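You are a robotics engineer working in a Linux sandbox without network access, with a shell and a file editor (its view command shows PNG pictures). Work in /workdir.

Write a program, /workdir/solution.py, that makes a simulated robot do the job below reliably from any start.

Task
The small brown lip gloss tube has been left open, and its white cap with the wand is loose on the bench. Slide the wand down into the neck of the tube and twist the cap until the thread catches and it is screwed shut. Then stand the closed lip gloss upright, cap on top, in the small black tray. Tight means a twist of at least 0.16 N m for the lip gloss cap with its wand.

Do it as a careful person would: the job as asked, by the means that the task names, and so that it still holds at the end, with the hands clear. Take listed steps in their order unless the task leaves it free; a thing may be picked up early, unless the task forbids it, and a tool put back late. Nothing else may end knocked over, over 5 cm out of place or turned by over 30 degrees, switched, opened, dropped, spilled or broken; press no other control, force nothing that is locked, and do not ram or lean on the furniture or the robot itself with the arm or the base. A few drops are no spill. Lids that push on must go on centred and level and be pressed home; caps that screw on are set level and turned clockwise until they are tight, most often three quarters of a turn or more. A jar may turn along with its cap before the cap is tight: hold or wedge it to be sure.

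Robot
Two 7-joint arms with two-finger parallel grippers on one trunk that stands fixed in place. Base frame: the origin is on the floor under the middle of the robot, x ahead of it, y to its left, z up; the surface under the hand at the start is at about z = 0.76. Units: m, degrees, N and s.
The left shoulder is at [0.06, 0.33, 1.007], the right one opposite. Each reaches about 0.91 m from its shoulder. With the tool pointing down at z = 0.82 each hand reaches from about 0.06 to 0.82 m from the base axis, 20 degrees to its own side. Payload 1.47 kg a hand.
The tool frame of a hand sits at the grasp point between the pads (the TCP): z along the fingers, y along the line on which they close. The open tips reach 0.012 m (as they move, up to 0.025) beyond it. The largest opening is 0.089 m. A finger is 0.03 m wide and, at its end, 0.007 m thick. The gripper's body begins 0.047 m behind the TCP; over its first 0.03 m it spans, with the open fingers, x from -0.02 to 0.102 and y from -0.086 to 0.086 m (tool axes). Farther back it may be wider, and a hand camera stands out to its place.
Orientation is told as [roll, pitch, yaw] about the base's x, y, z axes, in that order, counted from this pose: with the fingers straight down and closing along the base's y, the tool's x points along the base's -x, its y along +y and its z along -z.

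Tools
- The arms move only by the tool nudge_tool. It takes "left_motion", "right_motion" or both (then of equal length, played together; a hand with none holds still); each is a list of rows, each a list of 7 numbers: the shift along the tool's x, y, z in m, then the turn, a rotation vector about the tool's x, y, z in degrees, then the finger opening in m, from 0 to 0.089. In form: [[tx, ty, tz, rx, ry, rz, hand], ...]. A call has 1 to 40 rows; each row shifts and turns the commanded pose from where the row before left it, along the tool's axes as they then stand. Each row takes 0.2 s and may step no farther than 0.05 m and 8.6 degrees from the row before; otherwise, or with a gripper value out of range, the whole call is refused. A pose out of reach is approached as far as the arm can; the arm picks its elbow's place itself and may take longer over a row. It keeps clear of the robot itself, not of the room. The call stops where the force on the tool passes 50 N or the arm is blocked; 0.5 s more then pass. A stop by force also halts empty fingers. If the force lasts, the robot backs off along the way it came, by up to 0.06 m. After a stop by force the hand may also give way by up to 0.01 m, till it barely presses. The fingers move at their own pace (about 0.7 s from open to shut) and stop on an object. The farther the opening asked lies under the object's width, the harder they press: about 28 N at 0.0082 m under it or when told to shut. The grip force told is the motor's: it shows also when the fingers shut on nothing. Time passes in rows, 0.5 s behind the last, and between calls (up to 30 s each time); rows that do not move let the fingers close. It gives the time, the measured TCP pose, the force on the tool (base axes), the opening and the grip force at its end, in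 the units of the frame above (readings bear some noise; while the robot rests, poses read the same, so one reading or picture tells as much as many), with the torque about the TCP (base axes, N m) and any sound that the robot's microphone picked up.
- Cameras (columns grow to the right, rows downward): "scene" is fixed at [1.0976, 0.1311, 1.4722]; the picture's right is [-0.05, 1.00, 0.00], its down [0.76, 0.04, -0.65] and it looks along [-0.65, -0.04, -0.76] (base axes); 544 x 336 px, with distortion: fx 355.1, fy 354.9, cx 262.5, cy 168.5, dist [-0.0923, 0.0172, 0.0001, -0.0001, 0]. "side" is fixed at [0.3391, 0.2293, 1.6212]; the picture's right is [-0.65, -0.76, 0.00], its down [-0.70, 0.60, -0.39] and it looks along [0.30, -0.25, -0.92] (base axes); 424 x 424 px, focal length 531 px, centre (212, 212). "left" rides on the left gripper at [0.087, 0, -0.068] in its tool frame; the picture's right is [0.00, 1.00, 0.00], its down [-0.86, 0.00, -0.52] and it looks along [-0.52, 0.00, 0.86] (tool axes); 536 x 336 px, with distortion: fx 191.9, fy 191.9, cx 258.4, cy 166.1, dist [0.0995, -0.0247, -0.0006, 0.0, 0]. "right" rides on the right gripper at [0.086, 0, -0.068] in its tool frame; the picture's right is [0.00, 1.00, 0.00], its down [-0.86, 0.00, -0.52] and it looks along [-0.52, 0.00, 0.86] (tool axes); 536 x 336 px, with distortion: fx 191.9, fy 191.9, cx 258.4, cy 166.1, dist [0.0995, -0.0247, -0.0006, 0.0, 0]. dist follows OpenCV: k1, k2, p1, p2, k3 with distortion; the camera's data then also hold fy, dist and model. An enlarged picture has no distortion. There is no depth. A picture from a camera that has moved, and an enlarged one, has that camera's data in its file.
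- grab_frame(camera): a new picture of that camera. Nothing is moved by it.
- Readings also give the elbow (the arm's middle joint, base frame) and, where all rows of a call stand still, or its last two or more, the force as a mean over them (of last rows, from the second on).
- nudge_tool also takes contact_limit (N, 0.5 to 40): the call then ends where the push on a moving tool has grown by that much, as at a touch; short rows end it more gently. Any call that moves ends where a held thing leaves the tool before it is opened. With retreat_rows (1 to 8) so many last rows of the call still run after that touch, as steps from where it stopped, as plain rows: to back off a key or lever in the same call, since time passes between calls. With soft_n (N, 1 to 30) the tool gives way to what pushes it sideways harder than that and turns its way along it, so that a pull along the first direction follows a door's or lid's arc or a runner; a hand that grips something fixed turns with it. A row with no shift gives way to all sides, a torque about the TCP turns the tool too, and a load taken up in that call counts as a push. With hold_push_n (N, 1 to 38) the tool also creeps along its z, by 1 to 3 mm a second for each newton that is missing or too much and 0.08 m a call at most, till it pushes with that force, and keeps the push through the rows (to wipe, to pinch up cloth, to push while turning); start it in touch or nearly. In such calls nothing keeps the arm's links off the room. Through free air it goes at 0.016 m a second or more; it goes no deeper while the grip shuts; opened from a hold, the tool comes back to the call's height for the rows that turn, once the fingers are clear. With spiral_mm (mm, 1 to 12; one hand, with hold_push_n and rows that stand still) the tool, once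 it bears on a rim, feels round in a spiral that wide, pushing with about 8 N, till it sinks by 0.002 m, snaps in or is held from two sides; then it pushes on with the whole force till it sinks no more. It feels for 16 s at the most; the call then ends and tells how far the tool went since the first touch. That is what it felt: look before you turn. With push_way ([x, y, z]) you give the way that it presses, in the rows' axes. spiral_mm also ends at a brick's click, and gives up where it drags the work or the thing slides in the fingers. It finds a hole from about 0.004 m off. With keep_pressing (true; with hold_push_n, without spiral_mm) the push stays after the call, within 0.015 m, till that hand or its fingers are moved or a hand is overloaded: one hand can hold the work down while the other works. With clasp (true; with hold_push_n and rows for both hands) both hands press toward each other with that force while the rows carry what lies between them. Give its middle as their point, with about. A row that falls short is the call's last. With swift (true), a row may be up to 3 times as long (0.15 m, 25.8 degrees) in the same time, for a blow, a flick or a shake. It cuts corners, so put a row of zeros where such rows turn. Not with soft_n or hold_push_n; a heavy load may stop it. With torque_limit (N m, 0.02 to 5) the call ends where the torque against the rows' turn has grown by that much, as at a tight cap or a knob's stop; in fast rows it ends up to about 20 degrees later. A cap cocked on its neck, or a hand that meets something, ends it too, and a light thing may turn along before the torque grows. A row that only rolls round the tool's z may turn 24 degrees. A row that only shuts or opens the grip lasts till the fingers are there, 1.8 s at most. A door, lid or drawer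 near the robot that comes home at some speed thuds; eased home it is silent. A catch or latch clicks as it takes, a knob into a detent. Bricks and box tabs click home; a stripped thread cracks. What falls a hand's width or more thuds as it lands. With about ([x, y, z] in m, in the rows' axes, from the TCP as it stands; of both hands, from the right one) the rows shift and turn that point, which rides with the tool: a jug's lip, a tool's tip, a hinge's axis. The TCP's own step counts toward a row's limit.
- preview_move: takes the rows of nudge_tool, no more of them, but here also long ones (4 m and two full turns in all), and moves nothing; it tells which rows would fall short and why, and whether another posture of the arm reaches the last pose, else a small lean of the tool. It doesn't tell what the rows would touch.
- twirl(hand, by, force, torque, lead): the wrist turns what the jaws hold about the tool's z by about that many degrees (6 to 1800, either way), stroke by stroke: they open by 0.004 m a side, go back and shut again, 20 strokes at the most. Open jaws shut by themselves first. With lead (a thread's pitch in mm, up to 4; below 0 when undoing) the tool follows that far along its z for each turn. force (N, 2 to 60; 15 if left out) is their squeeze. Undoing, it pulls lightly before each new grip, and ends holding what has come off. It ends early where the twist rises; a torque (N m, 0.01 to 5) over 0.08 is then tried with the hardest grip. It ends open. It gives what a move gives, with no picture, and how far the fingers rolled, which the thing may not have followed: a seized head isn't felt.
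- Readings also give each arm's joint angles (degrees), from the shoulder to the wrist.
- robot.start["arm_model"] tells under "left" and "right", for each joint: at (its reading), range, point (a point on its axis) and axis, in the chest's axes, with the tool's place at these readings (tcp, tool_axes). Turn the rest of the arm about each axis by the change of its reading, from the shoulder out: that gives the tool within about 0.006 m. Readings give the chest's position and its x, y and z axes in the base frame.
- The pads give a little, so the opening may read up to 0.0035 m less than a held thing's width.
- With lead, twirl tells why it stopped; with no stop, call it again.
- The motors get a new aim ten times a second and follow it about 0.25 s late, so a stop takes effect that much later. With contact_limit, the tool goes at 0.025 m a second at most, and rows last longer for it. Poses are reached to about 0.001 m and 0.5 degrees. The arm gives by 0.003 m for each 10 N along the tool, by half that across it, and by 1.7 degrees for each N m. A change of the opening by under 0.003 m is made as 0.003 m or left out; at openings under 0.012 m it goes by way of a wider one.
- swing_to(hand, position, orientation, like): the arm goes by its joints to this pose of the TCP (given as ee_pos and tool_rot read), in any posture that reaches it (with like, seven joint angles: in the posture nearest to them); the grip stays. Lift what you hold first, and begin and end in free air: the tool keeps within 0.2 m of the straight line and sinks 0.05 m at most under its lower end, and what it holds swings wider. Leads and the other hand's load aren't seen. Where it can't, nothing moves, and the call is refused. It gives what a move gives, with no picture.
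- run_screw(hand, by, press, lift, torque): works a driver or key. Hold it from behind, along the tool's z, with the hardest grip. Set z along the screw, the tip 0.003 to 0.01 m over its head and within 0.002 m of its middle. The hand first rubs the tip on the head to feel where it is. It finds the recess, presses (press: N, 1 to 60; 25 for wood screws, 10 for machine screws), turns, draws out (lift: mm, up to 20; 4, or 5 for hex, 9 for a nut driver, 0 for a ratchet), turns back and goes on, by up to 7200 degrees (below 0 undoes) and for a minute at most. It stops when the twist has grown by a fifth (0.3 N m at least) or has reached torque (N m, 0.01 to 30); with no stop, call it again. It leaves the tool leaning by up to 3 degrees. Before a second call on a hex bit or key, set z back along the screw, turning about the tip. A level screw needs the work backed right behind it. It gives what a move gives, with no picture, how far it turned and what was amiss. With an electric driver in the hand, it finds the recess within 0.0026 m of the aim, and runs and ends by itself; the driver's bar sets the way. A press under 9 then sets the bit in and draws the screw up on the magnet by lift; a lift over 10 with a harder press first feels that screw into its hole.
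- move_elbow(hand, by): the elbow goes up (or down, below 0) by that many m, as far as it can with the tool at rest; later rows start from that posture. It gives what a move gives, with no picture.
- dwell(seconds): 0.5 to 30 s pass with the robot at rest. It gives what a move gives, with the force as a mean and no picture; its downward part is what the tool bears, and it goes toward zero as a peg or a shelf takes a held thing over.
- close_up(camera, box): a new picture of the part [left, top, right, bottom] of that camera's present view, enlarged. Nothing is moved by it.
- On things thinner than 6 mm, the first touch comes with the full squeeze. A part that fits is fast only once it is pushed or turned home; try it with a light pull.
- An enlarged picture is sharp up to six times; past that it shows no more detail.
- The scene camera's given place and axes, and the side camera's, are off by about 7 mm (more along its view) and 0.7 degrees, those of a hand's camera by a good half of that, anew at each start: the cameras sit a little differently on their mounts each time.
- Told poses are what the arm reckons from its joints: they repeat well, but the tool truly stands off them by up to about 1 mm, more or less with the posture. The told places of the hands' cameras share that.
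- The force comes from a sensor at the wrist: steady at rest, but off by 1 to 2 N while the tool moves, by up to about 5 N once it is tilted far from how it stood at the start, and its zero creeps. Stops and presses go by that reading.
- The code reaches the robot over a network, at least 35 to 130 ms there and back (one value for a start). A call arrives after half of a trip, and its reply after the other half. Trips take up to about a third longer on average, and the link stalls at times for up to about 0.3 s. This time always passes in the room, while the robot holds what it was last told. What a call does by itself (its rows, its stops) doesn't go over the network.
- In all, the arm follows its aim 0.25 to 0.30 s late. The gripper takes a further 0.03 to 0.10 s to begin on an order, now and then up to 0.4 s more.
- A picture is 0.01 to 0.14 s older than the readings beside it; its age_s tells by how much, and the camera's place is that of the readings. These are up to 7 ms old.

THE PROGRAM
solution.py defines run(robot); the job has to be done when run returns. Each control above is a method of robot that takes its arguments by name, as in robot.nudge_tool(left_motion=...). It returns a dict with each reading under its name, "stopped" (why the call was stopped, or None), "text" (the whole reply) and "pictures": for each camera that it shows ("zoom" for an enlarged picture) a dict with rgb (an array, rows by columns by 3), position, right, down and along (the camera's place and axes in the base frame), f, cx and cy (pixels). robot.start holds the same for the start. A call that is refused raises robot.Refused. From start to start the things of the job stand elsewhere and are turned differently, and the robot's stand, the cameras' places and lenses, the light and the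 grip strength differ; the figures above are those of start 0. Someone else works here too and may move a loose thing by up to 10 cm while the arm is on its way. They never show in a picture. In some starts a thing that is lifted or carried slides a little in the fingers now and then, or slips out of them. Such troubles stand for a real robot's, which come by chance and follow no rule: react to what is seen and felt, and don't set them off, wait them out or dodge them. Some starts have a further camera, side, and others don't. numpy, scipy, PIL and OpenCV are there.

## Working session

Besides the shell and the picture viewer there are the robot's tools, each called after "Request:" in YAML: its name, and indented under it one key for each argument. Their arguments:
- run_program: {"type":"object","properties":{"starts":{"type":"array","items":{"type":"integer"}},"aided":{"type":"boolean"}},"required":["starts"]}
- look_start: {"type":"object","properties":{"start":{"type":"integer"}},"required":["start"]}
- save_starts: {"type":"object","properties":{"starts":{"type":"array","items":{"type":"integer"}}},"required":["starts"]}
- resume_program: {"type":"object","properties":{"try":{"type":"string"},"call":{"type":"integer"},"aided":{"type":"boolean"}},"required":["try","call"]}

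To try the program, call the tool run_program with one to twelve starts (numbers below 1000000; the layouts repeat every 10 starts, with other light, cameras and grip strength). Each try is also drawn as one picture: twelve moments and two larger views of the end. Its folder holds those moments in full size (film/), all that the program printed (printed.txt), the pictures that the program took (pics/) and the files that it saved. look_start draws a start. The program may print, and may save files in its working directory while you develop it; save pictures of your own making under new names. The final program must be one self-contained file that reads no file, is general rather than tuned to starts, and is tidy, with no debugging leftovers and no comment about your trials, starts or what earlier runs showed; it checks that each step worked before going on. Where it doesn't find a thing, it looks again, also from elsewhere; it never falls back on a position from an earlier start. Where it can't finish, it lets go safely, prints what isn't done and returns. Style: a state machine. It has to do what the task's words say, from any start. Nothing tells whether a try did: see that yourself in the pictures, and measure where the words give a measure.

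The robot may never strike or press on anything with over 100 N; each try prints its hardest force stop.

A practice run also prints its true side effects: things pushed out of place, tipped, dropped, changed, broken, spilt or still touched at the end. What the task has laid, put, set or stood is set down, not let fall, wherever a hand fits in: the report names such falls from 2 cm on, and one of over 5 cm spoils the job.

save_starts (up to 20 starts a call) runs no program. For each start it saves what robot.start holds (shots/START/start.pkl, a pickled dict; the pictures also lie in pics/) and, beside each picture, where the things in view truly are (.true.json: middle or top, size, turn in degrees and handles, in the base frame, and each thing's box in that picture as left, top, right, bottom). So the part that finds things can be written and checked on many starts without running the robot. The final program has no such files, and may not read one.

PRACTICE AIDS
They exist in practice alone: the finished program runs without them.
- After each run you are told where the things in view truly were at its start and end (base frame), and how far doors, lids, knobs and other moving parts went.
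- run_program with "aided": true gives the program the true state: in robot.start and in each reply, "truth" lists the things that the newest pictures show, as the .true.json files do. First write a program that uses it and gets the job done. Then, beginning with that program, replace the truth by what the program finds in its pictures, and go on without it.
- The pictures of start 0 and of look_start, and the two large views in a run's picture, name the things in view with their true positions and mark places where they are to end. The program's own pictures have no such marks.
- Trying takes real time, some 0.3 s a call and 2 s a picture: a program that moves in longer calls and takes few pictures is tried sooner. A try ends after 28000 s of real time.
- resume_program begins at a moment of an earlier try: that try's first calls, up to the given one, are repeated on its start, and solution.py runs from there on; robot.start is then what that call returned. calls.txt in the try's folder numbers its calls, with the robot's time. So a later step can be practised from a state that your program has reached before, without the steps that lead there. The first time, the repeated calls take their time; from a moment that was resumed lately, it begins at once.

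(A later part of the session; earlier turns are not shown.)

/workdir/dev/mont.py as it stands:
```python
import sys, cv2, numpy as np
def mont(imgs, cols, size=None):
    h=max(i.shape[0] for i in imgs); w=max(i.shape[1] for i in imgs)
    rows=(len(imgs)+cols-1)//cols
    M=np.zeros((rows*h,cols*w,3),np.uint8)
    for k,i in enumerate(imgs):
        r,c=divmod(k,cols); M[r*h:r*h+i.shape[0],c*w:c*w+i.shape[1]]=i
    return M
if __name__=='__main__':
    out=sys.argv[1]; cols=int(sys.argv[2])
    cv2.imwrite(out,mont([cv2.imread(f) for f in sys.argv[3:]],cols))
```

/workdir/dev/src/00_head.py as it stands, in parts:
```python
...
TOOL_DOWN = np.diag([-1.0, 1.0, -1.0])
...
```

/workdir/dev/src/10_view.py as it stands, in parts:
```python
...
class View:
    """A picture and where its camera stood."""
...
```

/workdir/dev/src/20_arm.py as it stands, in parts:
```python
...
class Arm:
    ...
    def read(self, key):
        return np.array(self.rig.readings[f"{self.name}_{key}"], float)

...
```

Request:
run_program:
  starts: [3,20,22,24,25,26,27,28,29]
  aided: true

```text
start 3: the program ran to its end; ended at 58 s after 76 calls; force stops 0; side effects: lip gloss is still touched; lip gloss/cap is still touched; picture: runs/018_start3/film.png
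truly, at the start (base frame, m): lip gloss middle [0.49, 0.02, 0.767], turned -90.0 degrees; black make-up tray top [0.597, -0.216, 0.763], turned -71.0 degrees; make-up tray middle [0.597, -0.216, 0.772], turned -71.0 degrees; lip gloss cap with its wand middle [0.509, -0.1, 0.767], turned -90.0 degrees; eye pencil middle [0.819, -0.118, 0.835], turned -89.0 degrees; lipstick cap middle [0.838, 0.006, 0.806], turned 174.0 degrees; lipstick cap middle [0.837, -0.019, 0.816], turned 172.0 degrees; slim lipstick cap middle [0.836, -0.043, 0.828], turned 170.0 degrees; lipstick cap middle [0.862, 0.003, 0.808], turned 169.0 degrees; blusher brush middle [0.864, -0.121, 0.833], turned -89.0 degrees; lipstick cap middle [0.863, -0.023, 0.814], turned 176.0 degrees; liner brush middle [0.895, -0.134, 0.847], turned -89.0 degrees; blue lip balm cap middle [0.893, -0.001, 0.804], turned 172.0 degrees; mini mascara cap with its wand middle [0.887, -0.026, 0.796], turned 172.0 degrees
truly, at the end (base frame, m): lip gloss middle [0.572, -0.001, 0.949], turned -10.0 degrees; black make-up tray top [0.597, -0.216, 0.763], turned -71.0 degrees; lip gloss cap with its wand middle [0.569, -0.002, 1.034], turned 168.0 degrees; make-up tray middle [0.597, -0.216, 0.772], turned -71.0 degrees; slim lipstick cap middle [0.836, -0.043, 0.828], turned 170.0 degrees; lipstick cap middle [0.837, -0.019, 0.816], turned 172.0 degrees; lipstick cap middle [0.838, 0.006, 0.806], turned 174.0 degrees; eye pencil middle [0.819, -0.118, 0.835], turned -89.0 degrees; lipstick cap middle [0.862, 0.003, 0.808], turned 169.0 degrees; lipstick cap middle [0.863, -0.023, 0.814], turned 176.0 degrees; lip crayon middle [0.844, -0.117, 0.827], turned -91.0 degrees; blusher brush middle [0.864, -0.121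, 0.833], turned -89.0 degrees; mini mascara cap with its wand middle [0.887, -0.026, 0.796], turned 172.0 degrees; blue lip balm cap middle [0.893, -0.001, 0.804], turned 172.0 degrees; liner brush middle [0.895, -0.134, 0.847], turned -89.0 degrees; concealer stick cap middle [0.922, -0.025, 0.835], turned 172.0 degrees
lip gloss left lifted [10.9 -0.3 18.8] 90 0.0137 27.9 t 12.5
T the left hand was stopped in row 7 (left hand): the held thing left the tool; the commanded pose is now the measured one [0.561  0.1902 0.9005] 0.0 14.8 0.3059, 1.2889]
left joints allow a turn about the tool's z of: [10.0, -350.0]
chest position: [0.0, -0.0, 1.0071]
chest axes: [[1.0, 0.0001, 0.0], [-0.0001, 1.0, 0.0], [0.0, 0.0, 1.0]]
heard: thud
stopped in row 7 (left hand): the held thing left the tool; the commanded pose is now the measured one
{'name': 'lip gloss', 'centre': [0.57, 0.199, 0.767], 'size': [0.014, 0.014, 0.061], 'yaw': -92.0, 'tilt': 90, 'foot_top_z': [0.757, 0.776]}
lip gloss left lifted [ 9.  -0.6 18.5] 90 0.0131 27.5 t 29.9
 carried [ 9.7 -0.2 20.1] 90 0.0131 27.8
 pitched [ 9.7  0.  22.3] 5 0.0131 27.6 [-10.1  39.9  29.2 136.8  -2.9 -81.8 -17.8]
lip gloss cap with its wand right lifted [-26.1  -0.   19.6] 89 0.0137 27.9 t 44.8
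 carried [-26.2  -0.1  18.6] 89 0.0137 27.6
 pitched [-25.9   0.7  18. ] 0 0.0137 27.6 [  9.8  35.9   6.9 136.8  -0.5 -82.3  -3.9]
[ -9.8  47.1  28.4 128.7 -44.4 -70.   -9.2]
[  8.3  21.   10.4 134.1 -35.3 -66.7  11.3]
end [ 9.8 -0.8 21.8] 4 0.0131 28.1 [-25.5   0.3  18. ] 0 0.0137 28.1 57.8

start 20: the program ran to its end; ended at 68 s after 60 calls; force stops 0; side effects: lip gloss/cap is still touched; picture: runs/018_start20/film.png
truly, at the start (base frame, m): lip gloss middle [0.59, 0.12, 0.767], turned -90.0 degrees; black make-up tray top [0.779, 0.133, 0.763], turned -101.0 degrees; lip gloss cap with its wand middle [0.609, 0.0, 0.767], turned -90.0 degrees; make-up tray middle [0.779, 0.133, 0.772], turned -101.0 degrees
truly, at the end (base frame, m): lip gloss middle [0.59, 0.12, 0.767], turned -90.0 degrees; black make-up tray top [0.779, 0.133, 0.763], turned -101.0 degrees; lip gloss cap with its wand middle [0.57, 0.001, 1.034], turned 41.0 degrees; make-up tray middle [0.779, 0.133, 0.772], turned -101.0 degrees; eye pencil middle [0.919, -0.018, 0.835], turned -89.0 degrees; slim lipstick cap middle [0.936, 0.057, 0.828], turned 170.0 degrees; lip crayon middle [0.944, -0.017, 0.827], turned -91.0 degrees; lipstick cap middle [0.937, 0.081, 0.816], turned 172.0 degrees; blusher brush middle [0.964, -0.021, 0.833], turned -89.0 degrees; lipstick cap middle [0.938, 0.106, 0.806], turned 174.0 degrees; lipstick cap middle [0.963, 0.077, 0.814], turned 176.0 degrees; lipstick cap middle [0.962, 0.102, 0.808], turned 169.0 degrees; liner brush middle [0.995, -0.034, 0.847], turned -89.0 degrees
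T the right hand fell 56 mm and 0 degrees short [0.5938 0.0713 0.8562] 0.0396 9.4 hand out of reach, approached as far as the arm can: row 1 (row 1: the arm would meet the other arm; short by 0.028 m and 0.0 degrees)
right joints allow a turn about the tool's z of: [50.0, -40.0]
chest position: [0.0001, -0.0, 1.0069]
chest axes: [[1.0, 0.0, 0.0], [0.0, 1.0, 0.0], [0.0, 0.0, 1.0]]
{'name': 'lip gloss', 'centre': [0.59, 0.12, 0.767], 'size': [0.014, 0.014, 0.061], 'yaw': -90.0, 'tilt': 90, 'foot_top_z': [0.76, 0.774]}
T the right hand fell 57 mm and 0 degrees short [0.594  0.0704 0.8569] 0.0396 22.0 hand out of reach, approached as far as the arm can: row 1 (row 1: the arm would meet the other arm; short by 0.028 m and 0.0 degrees)
right joints allow a turn about the tool's z of: [10.0, -40.0]
chest position: [0.0001, -0.0, 1.0069]
chest axes: [[1.0, 0.0, 0.0], [0.0, 1.0, 0.0], [0.0, 0.0, 1.0]]
{'name': 'lip gloss', 'centre': [0.59, 0.12, 0.767], 'size': [0.014, 0.014, 0.061], 'yaw': -90.0, 'tilt': 90, 'foot_top_z': [0.76, 0.774]}
T the right hand fell 60 mm and 1 degrees short [0.5928 0.068  0.8588] 0.0396 36.2  hand out of reach, approached as far as the arm can: row 1 (row 1: the arm would meet the other arm; short by 0.02 m and 0.0 degrees)
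right joints allow a turn about the tool's z of: [10.0, -30.0]
chest position: [0.0001, -0.0, 1.0069]
chest axes: [[1.0, 0.0, 0.0], [0.0, 1.0, 0.0], [0.0, 0.0, 1.0]]
{'name': 'lip gloss', 'centre': [0.59, 0.12, 0.767], 'size': [0.014, 0.014, 0.061], 'yaw': -90.0, 'tilt': 90, 'foot_top_z': [0.76, 0.774]}
lip gloss cap with its wand left lifted [-26.3   0.1  18.6] 90 0.0135 21.9 t 50.1
 carried [-25.6   0.3  19.3] 90 0.0135 22.6
 pitched [-26.   -0.5  19.1] 0 0.0135 21.5 [ 14.   36.1   1.8 136.6  -0.9 -82.5  -1.1]
[ 131.2  -92.4 -103.1  139.5  -20.3  -37.   -79.1]
[ 13.4  21.    4.9 133.7 -35.  -67.7  12.5]
end [-174.5  -53.1  128.7] 90 0.0396 0.0 [-25.3  -0.3  18.5] 0 0.0135 21.8 66.9

start 22: the program ran to its end; ended at 63 s after 60 calls; force stops 0; side effects: lip gloss/cap is still touched; picture: runs/018_start22/film.png
truly, at the start (base frame, m): lip gloss middle [0.59, 0.12, 0.767], turned -90.0 degrees; black make-up tray top [0.73, 0.092, 0.763], turned 177.0 degrees; lip gloss cap with its wand middle [0.609, 0.0, 0.767], turned -90.0 degrees
truly, at the end (base frame, m): lip gloss middle [0.59, 0.12, 0.767], turned -90.0 degrees; black make-up tray top [0.73, 0.092, 0.763], turned 177.0 degrees; lip gloss cap with its wand middle [0.569, 0.003, 1.034], turned 11.0 degrees; make-up tray middle [0.73, 0.092, 0.772], turned 177.0 degrees; eye pencil middle [0.919, -0.018, 0.835], turned -89.0 degrees; slim lipstick cap middle [0.936, 0.057, 0.828], turned 170.0 degrees; lip crayon middle [0.944, -0.017, 0.827], turned -91.0 degrees; lipstick cap middle [0.937, 0.081, 0.816], turned 172.0 degrees; blusher brush middle [0.964, -0.021, 0.833], turned -89.0 degrees; lipstick cap middle [0.938, 0.106, 0.806], turned 174.0 degrees; lipstick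 cap middle [0.963, 0.077, 0.814], turned 176.0 degrees; lipstick cap middle [0.962, 0.102, 0.808], turned 169.0 degrees; liner brush middle [0.995, -0.034, 0.847], turned -89.0 degrees
T the right hand fell 57 mm and 0 degrees short [0.5936 0.0715 0.8586] 0.0399 8.8  out of reach, approached as far as the arm can: row 1 (row 1: the arm would meet the other arm; short by 0.028 m and 0.0 degrees)
right joints allow a turn about the tool's z of: [40.0, -40.0]
chest position: [-0.0001, -0.0001, 1.0072]
chest axes: [[1.0, 0.0, 0.0], [0.0, 1.0, 0.0], [0.0, 0.0, 1.0]]
{'name': 'lip gloss', 'centre': [0.59, 0.12, 0.767], 'size': [0.014, 0.014, 0.061], 'yaw': -90.0, 'tilt': 90, 'foot_top_z': [0.76, 0.774]}
T the right hand fell 56 mm and 0 degrees short [0.594  0.0717 0.8572] 0.0399 21.1  out of reach, approached as far as the arm can: row 1 (row 1: the arm would meet the other arm; short by 0.028 m and 0.0 degrees)
right joints allow a turn about the tool's z of: [10.0, -40.0]
chest position: [-0.0001, -0.0001, 1.0072]
chest axes: [[1.0, 0.0, 0.0], [0.0, 1.0, 0.0], [0.0, 0.0, 1.0]]
{'name': 'lip gloss', 'centre': [0.59, 0.12, 0.767], 'size': [0.014, 0.014, 0.061], 'yaw': -90.0, 'tilt': 90, 'foot_top_z': [0.76, 0.774]}
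T the right hand fell 58 mm and 1 degrees short [0.5931 0.069  0.8573] 0.0399 33.2 d out of reach, approached as far as the arm can: row 1 (row 1: the arm would meet the other arm; short by 0.029 m and 0.0 degrees)
right joints allow a turn about the tool's z of: [0.0, -30.0]
chest position: [-0.0001, -0.0001, 1.0072]
chest axes: [[1.0, 0.0, 0.0], [0.0, 1.0, 0.0], [0.0, 0.0, 1.0]]
{'name': 'lip gloss', 'centre': [0.59, 0.12, 0.767], 'size': [0.014, 0.014, 0.061], 'yaw': -90.0, 'tilt': 90, 'foot_top_z': [0.76, 0.774]}
lip gloss cap with its wand left lifted [-27.2  -0.   19.1] 89 0.0135 12.1 t 47.6
 carried [-26.7   0.3  19.6] 89 0.0135 27.9
 pitched [-25.7  -0.7  17.4] 1 0.0132 27.7 [-10.9  40.3  29.9 136.6  -3.3 -81.8 -18.3]
[ 131.4  -91.6 -103.8  139.4  -21.6  -37.4  -77.1]
[-16.3  25.2  38.1 135.2 -34.8 -61.2   0.9]
end [-174.1  -52.   129.8] 90 0.0399 0.0 [-26.4  -0.3  15.6] 1 0.0132 28.1 62.9

start 24: the program ran to its end; ended at 46 s after 57 calls; force stops 0; side effects: lip gloss is still touched; lip gloss/cap is still touched; picture: runs/018_start24/film.png
truly, at the start (base frame, m): lip gloss middle [0.49, 0.07, 0.767], turned -90.0 degrees; black make-up tray top [0.711, -0.216, 0.763], turned 123.0 degrees; make-up tray middle [0.711, -0.216, 0.772], turned 123.0 degrees; lip gloss cap with its wand middle [0.509, -0.05, 0.767], turned -90.0 degrees; eye pencil middle [0.819, -0.068, 0.835], turned -89.0 degrees; lip crayon middle [0.844, -0.067, 0.827], turned -91.0 degrees; blusher brush middle [0.864, -0.071, 0.833], turned -89.0 degrees; liner brush middle [0.895, -0.084, 0.847], turned -89.0 degrees; slim lipstick cap middle [0.836, 0.007, 0.828], turned 170.0 degrees; lipstick cap middle [0.837, 0.031, 0.816], turned 172.0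 degrees; lipstick cap middle [0.838, 0.056, 0.806], turned 174.0 degrees; rubber mallet middle [0.78, -0.485, 0.789], turned 2.0 degrees
truly, at the end (base frame, m): lip gloss middle [0.569, 0.0, 0.95], turned 34.0 degrees; black make-up tray top [0.711, -0.216, 0.763], turned 123.0 degrees; lip gloss cap with its wand middle [0.569, 0.001, 1.034], turned 138.0 degrees; eye pencil middle [0.819, -0.068, 0.835], turned -89.0 degrees; slim lipstick cap middle [0.836, 0.007, 0.828], turned 170.0 degrees; lipstick cap middle [0.837, 0.031, 0.816], turned 172.0 degrees; lipstick cap middle [0.838, 0.056, 0.806], turned 174.0 degrees; slim lipstick middle [0.836, 0.007, 0.8], turned 170.0 degrees; lip crayon middle [0.844, -0.067, 0.827], turned -91.0 degrees; make-up tray middle [0.711, -0.216, 0.772], turned 123.0 degrees; lipstick cap middle [0.863, 0.027, 0.814], turned 176.0 degrees; blusher brush middle [0.864, -0.071, 0.833], turned -89.0 degrees; lipstick cap middle [0.862, 0.053, 0.808], turned 169.0 degrees; mini mascara cap with its wand middle [0.887, 0.024, 0.796], turned 172.0 degrees; blue lip balm cap middle [0.893, 0.049, 0.804], turned 172.0 degrees; liner brush middle [0.895, -0.084, 0.847], turned -89.0 degrees
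lip gloss left lifted [10.5  1.  18.4] 90 0.0135 27.6 t 14.7
 carried [11.1 -0.7 18.8] 90 0.0135 27.5
 pitched [10.2  0.4 18.7] 0 0.0135 28.1 [  6.7  36.2  10.6 136.8  -0.7 -82.5  -6.1]
lip gloss cap with its wand right lifted [-26.6   0.3  18.8] 90 0.0135 27.0 t 31.3
 carried [-26.3   0.3  19.4] 90 0.0135 28.1
 pitched [-27.3  -0.6  18.3] 0 0.0135 27.5 [ -4.8  38.3  23.3 136.8  -2.2 -82.4 -13.7]
[  7.2  43.4  10.3 127.  -41.  -77.8   1.2]
[ -7.3  23.1  28.4 134.9 -34.3 -63.8   4.4]
end [10.3  0.3 18.9] 0 0.0135 27.6 [-26.9  -0.6  18.7] 0 0.0135 28.2 44.9

start 25: the program ran to its end; ended at 51 s after 59 calls; force stops 0; side effects: lip gloss is still touched; lip gloss/cap is still touched; picture: runs/018_start25/film.png
truly, at the start (base frame, m): lip gloss middle [0.49, 0.02, 0.767], turned -90.0 degrees; black make-up tray top [0.581, -0.241, 0.763], turned -113.0 degrees; make-up tray middle [0.581, -0.241, 0.772], turned -113.0 degrees; lip gloss cap with its wand middle [0.509, -0.1, 0.767], turned -90.0 degrees; lipstick cap middle [0.838, 0.006, 0.806], turned 174.0 degrees; lipstick cap middle [0.837, -0.019, 0.816], turned 172.0 degrees; slim lipstick cap middle [0.836, -0.043, 0.828], turned 170.0 degrees; lipstick middle [0.837, -0.019, 0.794], turned 172.0 degrees; eye pencil middle [0.819, -0.118, 0.835], turned -89.0 degrees; lipstick cap middle [0.862, 0.003, 0.808], turned 169.0 degrees; slim lipstick middle [0.836, -0.043, 0.8], turned 170.0 degrees; lipstick cap middle [0.863, -0.023, 0.814], turned 176.0 degrees
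truly, at the end (base frame, m): lip gloss middle [0.571, 0.0, 0.95], turned 34.0 degrees; black make-up tray top [0.581, -0.241, 0.763], turned -113.0 degrees; lip gloss cap with its wand middle [0.569, 0.0, 1.035], turned 138.0 degrees; slim lipstick cap middle [0.836, -0.043, 0.828], turned 170.0 degrees; lipstick cap middle [0.837, -0.019, 0.816], turned 172.0 degrees; lipstick cap middle [0.838, 0.006, 0.806], turned 174.0 degrees; eye pencil middle [0.819, -0.118, 0.835], turned -89.0 degrees; make-up tray middle [0.581, -0.241, 0.772], turned -113.0 degrees; slim lipstick middle [0.836, -0.043, 0.8], turned 170.0 degrees; lipstick middle [0.837, -0.019, 0.794], turned 172.0 degrees; lipstick cap middle [0.862, 0.003, 0.808], turned 169.0 degrees; lipstick cap middle [0.863, -0.023, 0.814], turned 176.0 degrees; lip crayon middle [0.844, -0.117, 0.827], turned -91.0 degrees; blusher brush middle [0.864, -0.121, 0.833], turned -89.0 degrees; mini mascara cap with its wand middle [0.887, -0.026, 0.796], turned 172.0 degrees; blue lip balm cap middle [0.893, -0.001, 0.804], turned 172.0 degrees
lip gloss left lifted [10.3 -0.5 19.2] 90 0.0135 28.1 t 20.4
 carried [10.8  0.2 19.8] 90 0.0135 27.7
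 pitched [10.9  0.9 19.6] 0 0.0135 28.2 [ -0.7  37.6  18.9 136.7  -1.1 -82.2 -11.2]
lip gloss cap with its wand right lifted [-26.7  -0.2  18.7] 90 0.0135 27.8 t 36.8
 carried [-25.7  -0.5  19. ] 90 0.0135 28.2
 pitched [-25.3   0.7  19.7] 0 0.0135 27.9 [  8.8  36.3   8.3 136.7  -0.3 -83.   -5. ]
[  0.   44.5  17.9 127.4 -42.7 -74.6  -2.6]
[  7.5  21.1  11.7 134.2 -34.5 -66.8  10. ]
end [10.1 -0.2 19.9] 0 0.0135 28.0 [-25.   -0.4  18.8] 0 0.0135 28.1 50.2

start 26: the program ran to its end; ended at 42 s after 57 calls; force stops 0; side effects: lip gloss is still touched; lip gloss/cap is still touched; picture: runs/018_start26/film.png
truly, at the start (base frame, m): lip gloss middle [0.54, 0.12, 0.767], turned -90.0 degrees; black make-up tray top [0.658, -0.136, 0.763], turned 47.0 degrees; lip gloss cap with its wand middle [0.559, 0.0, 0.767], turned -90.0 degrees; make-up tray middle [0.658, -0.136, 0.772], turned 47.0 degrees
truly, at the end (base frame, m): lip gloss middle [0.57, 0.002, 0.951], turned 34.0 degrees; black make-up tray top [0.658, -0.136, 0.763], turned 47.0 degrees; lip gloss cap with its wand middle [0.57, 0.0, 1.035], turned 142.0 degrees; make-up tray middle [0.658, -0.136, 0.772], turned 47.0 degrees; eye pencil middle [0.869, -0.018, 0.835], turned -89.0 degrees; slim lipstick cap middle [0.886, 0.057, 0.828], turned 170.0 degrees; lip crayon middle [0.894, -0.017, 0.827], turned -91.0 degrees; lipstick cap middle [0.887, 0.081, 0.816], turned 172.0 degrees; lipstick cap middle [0.888, 0.106, 0.806], turned 174.0 degrees; blusher brush middle [0.914, -0.021, 0.833], turned -89.0 degrees; lipstick cap middle [0.913, 0.077, 0.814], turned 176.0 degrees; lipstick cap middle [0.912, 0.102, 0.808], turned 169.0 degrees; liner brush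 middle [0.945, -0.034, 0.847], turned -89.0 degrees; mini mascara cap with its wand middle [0.937, 0.074, 0.796], turned 172.0 degrees; blue lip balm cap middle [0.943, 0.099, 0.804], turned 172.0 degrees; concealer stick cap middle [0.972, 0.075, 0.835], turned 172.0 degrees
truly, parts that move: compact lid turns from 0 (shut) to 130 (open) degrees: -0 at the start, -0 to -0 on the way, -0 at the end
lip gloss left lifted [ 9.5  0.8 19.2] 90 0.0136 27.7 t 11.9
 carried [ 9.3 -0.1 18.6] 90 0.0136 27.9
 pitched [10.8 -0.3 19.7] 0 0.0136 27.7 [ -5.2  38.5  23.5 136.8  -2.6 -82.3 -14. ]
lip gloss cap with its wand right lifted [-26.2  -0.2  19.3] 90 0.0136 27.8 t 27.8
 carried [-25.6  -0.8  19.2] 90 0.0136 28.0
 pitched [-25.2   0.   19.1] 0 0.0136 27.3 [ -8.9  39.7  27.9 136.7  -2.8 -81.9 -17. ]
[ -4.2  45.3  22.1 128.  -43.9 -73.   -5.2]
[-12.5  24.   34.  135.  -34.5 -62.    2.4]
end [10.7 -0.5 19.1] 0 0.0136 27.6 [-25.4  -0.   18.5] 0 0.0136 28.0 41.0

start 27: the program ran to its end; ended at 45 s after 58 calls; force stops 0; side effects: lip gloss is still touched; lip gloss/cap is still touched; picture: runs/018_start27/film.png
truly, at the start (base frame, m): lip gloss middle [0.49, 0.12, 0.767], turned -90.0 degrees; black make-up tray top [0.719, 0.065, 0.763], turned -34.0 degrees; lip gloss cap with its wand middle [0.509, 0.0, 0.767], turned -90.0 degrees; make-up tray middle [0.719, 0.065, 0.772], turned -34.0 degrees; lipstick cap middle [0.838, 0.106, 0.806], turned 174.0 degrees; lipstick cap middle [0.837, 0.081, 0.816], turned 172.0 degrees; slim lipstick cap middle [0.836, 0.057, 0.828], turned 170.0 degrees; lipstick cap middle [0.862, 0.103, 0.808], turned 169.0 degrees; eye pencil middle [0.819, -0.018, 0.835], turned -89.0 degrees;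 lipstick cap middle [0.863, 0.077, 0.814], turned 176.0 degrees; lipstick middle [0.863, 0.077, 0.793], turned 176.0 degrees
truly, at the end (base frame, m): lip gloss middle [0.571, -0.001, 0.95], turned 144.0 degrees; black make-up tray top [0.719, 0.065, 0.763], turned -34.0 degrees; lip gloss cap with its wand middle [0.571, -0.002, 1.035], turned 42.0 degrees; make-up tray middle [0.719, 0.065, 0.772], turned -34.0 degrees; eye pencil middle [0.819, -0.018, 0.835], turned -89.0 degrees; lip crayon middle [0.844, -0.017, 0.827], turned -91.0 degrees; slim lipstick cap middle [0.836, 0.057, 0.828], turned 170.0 degrees; blusher brush middle [0.864, -0.021, 0.833], turned -89.0 degrees; lipstick cap middle [0.837, 0.081, 0.816], turned 172.0 degrees; lipstick cap middle [0.838, 0.106, 0.806], turned 174.0 degrees; lipstick cap middle [0.863, 0.077, 0.814], turned 176.0 degrees; liner brush middle [0.895, -0.034, 0.847], turned -89.0 degrees; lipstick cap middle [0.862, 0.103, 0.808], turned 169.0 degrees; lipstick middle [0.863, 0.077, 0.793], turned 176.0 degrees; mini mascara cap with its wand middle [0.887, 0.074, 0.796], turned 172.0 degrees; mini mascara middle [0.887, 0.074, 0.784], turned 172.0 degrees
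lip gloss right lifted [ 8.9  0.5 18.5] 90 0.0137 27.7 t 14.2
 carried [ 9.9 -0.7 18.8] 90 0.0137 27.3
 pitched [11.   1.  19.3] 0 0.0137 27.8 [  2.   36.8  15.5 136.7  -1.5 -82.4  -9.2]
lip gloss cap with its wand left lifted [-26.1  -0.8  18.8] 91 0.0137 27.5 t 30.3
 carried [-25.8  -0.8  18.8] 91 0.0137 27.6
 pitched [-24.6   0.   21. ] 0 0.0137 27.5 [ -1.1  37.7  19.1 136.7  -1.8 -82.4 -11.5]
[  2.8  43.9  14.8 127.3 -41.9 -76.   -1.3]
[ -3.4  22.5  23.8 134.6 -34.5 -64.5   6. ]
end [10.   0.2 19.5] 0 0.0137 27.9 [-24.1   0.9  20.8] 0 0.0137 27.6 44.7

start 28: the program ran to its end; ended at 64 s after 61 calls; force stops 0; side effects: lip gloss/cap is still touched; picture: runs/018_start28/film.png
truly, at the start (base frame, m): lip gloss middle [0.54, 0.07, 0.767], turned -90.0 degrees; black make-up tray top [0.667, 0.135, 0.763], turned 132.0 degrees; lip gloss cap with its wand middle [0.559, -0.05, 0.767], turned -90.0 degrees; make-up tray middle [0.667, 0.135, 0.772], turned 132.0 degrees
truly, at the end (base frame, m): lip gloss middle [0.54, 0.07, 0.767], turned -90.0 degrees; black make-up tray top [0.667, 0.135, 0.763], turned 132.0 degrees; lip gloss cap with its wand middle [0.569, -0.001, 1.036], turned 41.0 degrees; make-up tray middle [0.667, 0.135, 0.772], turned 132.0 degrees; eye pencil middle [0.869, -0.068, 0.835], turned -89.0 degrees; slim lipstick cap middle [0.886, 0.007, 0.828], turned 170.0 degrees; lipstick cap middle [0.887, 0.031, 0.816], turned 172.0 degrees; lip crayon middle [0.894, -0.067, 0.827], turned -91.0 degrees; lipstick cap middle [0.888, 0.056, 0.806], turned 174.0 degrees; blusher brush middle [0.914, -0.071, 0.833], turned -89.0 degrees; lipstick cap middle [0.913, 0.027, 0.814], turned 176.0 degrees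; lipstick cap middle [0.912, 0.052, 0.808], turned 169.0 degrees; mini mascara cap with its wand middle [0.937, 0.024, 0.796], turned 172.0 degrees; liner brush middle [0.945, -0.084, 0.847], turned -89.0 degrees; blue lip balm cap middle [0.943, 0.049, 0.804], turned 172.0 degrees; mini mascara middle [0.937, 0.024, 0.784], turned 172.0 degrees
T the right hand fell 8 mm and 0 degrees short [0.5511 0.0646 0.8353] 0.04 8.8 nd out of reach, approached as far as the arm can: row 1 (row 1: the arm would meet the other arm; short by 0.008 m and 0.0 degrees)
right joints allow a turn about the tool's z of: [20.0, -50.0]
chest position: [0.0002, 0.0001, 1.0069]
chest axes: [[1.0, 0.0, 0.0], [0.0, 1.0, 0.0], [0.0, 0.0, 1.0]]
{'name': 'lip gloss', 'centre': [0.54, 0.07, 0.767], 'size': [0.014, 0.014, 0.061], 'yaw': -90.0, 'tilt': 90, 'foot_top_z': [0.76, 0.774]}
T the right hand fell 8 mm and 0 degrees short [0.5505 0.0627 0.8332] 0.04 21.7 nd out of reach, approached as far as the arm can: row 1 (row 1: the arm would meet the other arm; short by 0.008 m and 0.0 degrees)
right joints allow a turn about the tool's z of: [30.0, -50.0]
chest position: [0.0002, 0.0001, 1.0069]
chest axes: [[1.0, 0.0, 0.0], [0.0, 1.0, 0.0], [0.0, 0.0, 1.0]]
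{'name': 'lip gloss', 'centre': [0.54, 0.07, 0.767], 'size': [0.014, 0.014, 0.061], 'yaw': -90.0, 'tilt': 90, 'foot_top_z': [0.76, 0.774]}
T the right hand fell 8 mm and 0 degrees short [0.5504 0.0624 0.8328] 0.04 33.8 nd out of reach, approached as far as the arm can: row 1 (row 1: the arm would meet the other arm; short by 0.008 m and 0.0 degrees)
right joints allow a turn about the tool's z of: [10.0, -50.0]
chest position: [0.0002, 0.0001, 1.0069]
chest axes: [[1.0, 0.0, 0.0], [0.0, 1.0, 0.0], [0.0, 0.0, 1.0]]
{'name': 'lip gloss', 'centre': [0.54, 0.07, 0.767], 'size': [0.014, 0.014, 0.061], 'yaw': -90.0, 'tilt': 90, 'foot_top_z': [0.76, 0.774]}
lip gloss cap with its wand left lifted [-26.1  -1.   18.2] 90 0.0136 27.1 t 47.9
 carried [-26.1  -0.3  18.6] 90 0.0136 27.8
 pitched [-23.4   0.3  19.6] 0 0.0136 27.4 [-13.4  41.1  32.6 136.9  -3.8 -81.8 -20.1]
[ 129.2 -101.5  -97.3  140.7   -6.9  -35.5  -97.4]
[-19.2  26.3  41.6 135.7 -34.3 -61.   -1.5]
end [-173.9  -65.1   60. ] 90 0.04 0.1 [-24.2   0.9  19.9] 1 0.0136 28.1 63.5

start 29: the program ran to its end; ended at 47 s after 57 calls; force stops 0; side effects: lip gloss is still touched; lip gloss/cap is still touched; picture: runs/018_start29/film.png
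truly, at the start (base frame, m): lip gloss middle [0.59, 0.07, 0.767], turned -90.0 degrees; black make-up tray top [0.726, 0.196, 0.763], turned 116.0 degrees; lip gloss cap with its wand middle [0.609, -0.05, 0.767], turned -90.0 degrees; eye pencil middle [0.919, -0.068, 0.835], turned -89.0 degrees; make-up tray middle [0.726, 0.196, 0.772], turned 116.0 degrees; lip crayon middle [0.944, -0.067, 0.827], turned -91.0 degrees; slim lipstick cap middle [0.936, 0.007, 0.828], turned 170.0 degrees; blusher brush middle [0.964, -0.071, 0.833], turned -89.0 degrees
truly, at the end (base frame, m): lip gloss middle [0.571, 0.001, 0.95], turned 145.0 degrees; black make-up tray top [0.726, 0.196, 0.763], turned 116.0 degrees; lip gloss cap with its wand middle [0.569, -0.001, 1.034], turned 42.0 degrees; make-up tray middle [0.726, 0.196, 0.772], turned 116.0 degrees; eye pencil middle [0.919, -0.068, 0.835], turned -89.0 degrees; slim lipstick cap middle [0.936, 0.007, 0.828], turned 170.0 degrees; lipstick cap middle [0.937, 0.031, 0.816], turned 172.0 degrees; lip crayon middle [0.944, -0.067, 0.827], turned -91.0 degrees; lipstick cap middle [0.938, 0.056, 0.806], turned 174.0 degrees; blusher brush middle [0.964, -0.071, 0.833], turned -89.0 degrees; lipstick cap middle [0.963, 0.027, 0.814], turned 176.0 degrees; lipstick cap middle [0.962, 0.052, 0.808], turned 169.0 degrees; mini mascara cap with its wand middle [0.987, 0.024, 0.796], turned 172.0 degrees
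lip gloss right lifted [10.6 -0.6 19.4] 90 0.0136 27.7 t 15.2
 carried [10.3 -0.5 19.1] 90 0.0136 27.9
 pitched [10.   0.6 19.7] 0 0.0136 27.9 [  3.2  36.7  14.4 136.7  -1.  -82.3  -8.3]
lip gloss cap with its wand left lifted [-26.    0.2  19.7] 90 0.0136 28.4 t 32.3
 carried [-26.2  -0.5  19. ] 90 0.0136 27.9
 pitched [-27.4   1.1  18.4] 0 0.0136 27.6 [ 11.4  35.7   5.3 137.   -0.2 -82.6  -3.2]
[  3.9  43.7  13.9 127.2 -41.7 -76.1  -0.4]
[ 10.3  20.7   8.8 134.3 -34.1 -66.9  11.2]
end [10.9 -0.4 20. ] 0 0.0136 27.7 [-26.5   0.8  19.2] 0 0.0136 27.9 45.9
```

```bash
cd /workdir && cat > dev/dump.py <<'EOF'
import sys,pickle,cv2,glob,numpy as np
sys.path.insert(0,'dev')
from mont import mont
# dump.py 'runs/018*' tag index-list cols scale
ims=[]
for d in sorted(glob.glob(sys.argv[1])):
    log=pickle.load(open(d+'/log.pkl','rb'))
    es=[(i,e) for i,e in enumerate(log) if any(p in e['tag'] for p in sys.argv[2].split(','))]
    if sys.argv[3]!='all': es=[es[int(k)] for k in sys.argv[3].split(',') if -len(es)<=int(k)<len(es)]
    for i,e in es:
        im=np.ascontiguousarray(np.array(e['pic']['rgb'],np.uint8)[...,::-1])
        s=float(sys.argv[5]) if len(sys.argv)>5 else 1
        im=cv2.resize(im,None,fx=s,fy=s,interpolation=cv2.INTER_AREA)
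        cv2.putText(im,f"{d[-7:]} {i} {e['tag']} {e['cam']}",(4,14),0,0.45,(0,0,255),1)
        ims.append(im)
cv2.imwrite('dev/m.png',mont(ims,int(sys.argv[4])))
EOF
python3 dev/dump.py 'runs/018_start[23]*' stage2 1,4,5 6 0.55; for s in 3 20 22 24 25 26 27 28 29; do python3 - <<EOF
import pickle
log=pickle.load(open('runs/018_start$s/log.pkl','rb'))
print($s,[ (e['read']['left_gripper_force'],e['read']['right_gripper_force']) for e in log[-1:]])
EOF
done
```

```text
3 [(28.1, 28.1)]
20 [(21.8, 0.0)]
22 [(28.1, 0.0)]
24 [(27.6, 28.2)]
25 [(28.0, 28.1)]
26 [(27.6, 28.0)]
27 [(27.6, 27.9)]
28 [(28.1, 0.1)]
29 [(27.9, 27.7)]
```

View /workdir/dev/m.png

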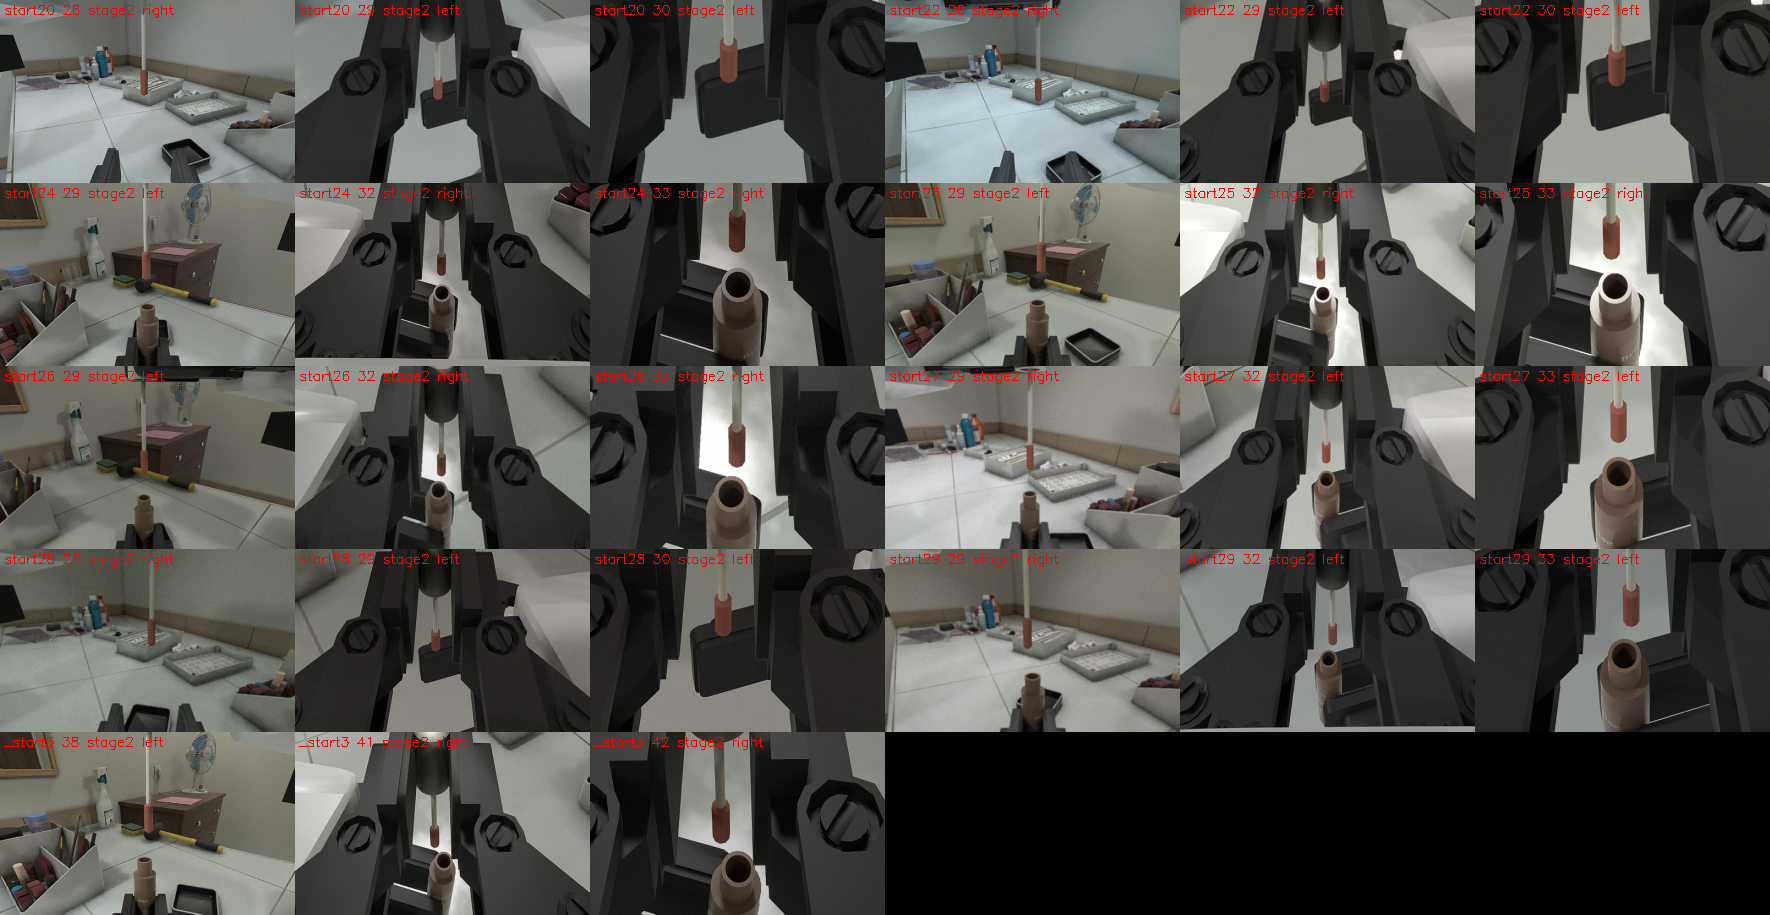

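```bash
cd /workdir && cat > dev/lab.py <<'EOF'
import sys,pickle,glob,cv2,numpy as np
sys.path.insert(0,'dev')
from mont import mont
np.set_printoptions(precision=2,suppress=True,linewidth=200)
for f in sorted(glob.glob('dev/src/[0-2]*.py')): exec(open(f).read(),globals())
TUBE_N='lip gloss'; CAP_N='lip gloss cap with its wand'; TRAY_N='black make-up tray'
def load(d): return pickle.load(open(d+'/log.pkl','rb'))
def pose_of(e,cam=None):
    cam=cam or e['cam']; r=e['read']
    return np.array(r[cam+'_ee_pos']),Rotation.from_euler('xyz',r[cam+'_tool_rot'],degrees=True).as_matrix()@TOOL_DOWN
def bgr(v): return np.ascontiguousarray(np.clip(v.rgb,0,255).astype(np.uint8)[...,::-1])
EOF
cat > /tmp/a.py <<'EOF'
exec(open('dev/lab.py').read())
ims=[]
for d in ['runs/018_start24','runs/018_start27','runs/018_start29']:
    log=load(d)
    for e in [e for e in log if e['tag']=='f40'][:2]:
        v=View(e['pic'],np.zeros(3)); p,r=pose_of(e)
        print(d,e['cam'],e['read'][e['cam']+'_width'],r.T@(v.origin-p)*1000,v.focal, (v.axes@r)[2])
        im=bgr(v); im=(255*(im/255.)**0.6).astype(np.uint8)
        ims.append(cv2.resize(im,None,fx=1.5,fy=1.5,interpolation=cv2.INTER_CUBIC))
cv2.imwrite('dev/m.png',mont(ims,2))
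EOF
python3 /tmp/a.py
```

```text
runs/018_start24 left 0.0396 [ 85.72  -0.4  -67.85] [538.5 538.5] [-0.52 -0.    0.85]
runs/018_start24 right 0.0403 [ 86.1    0.02 -68.5 ] [542.4 542.4] [-0.52  0.    0.86]
runs/018_start27 right 0.0395 [ 87.6    0.22 -68.1 ] [547.6 547.6] [-0.52 -0.    0.86]
runs/018_start27 left 0.0395 [ 88.07   1.35 -67.21] [539.5 539.5] [-0.52 -0.    0.86]
runs/018_start29 right 0.04 [ 86.16  -0.5  -67.9 ] [538.5 538.5] [-0.52  0.    0.86]
runs/018_start29 left 0.0403 [ 87.46  -0.56 -67.51] [539.5 539.5] [-0.52  0.    0.86]
```

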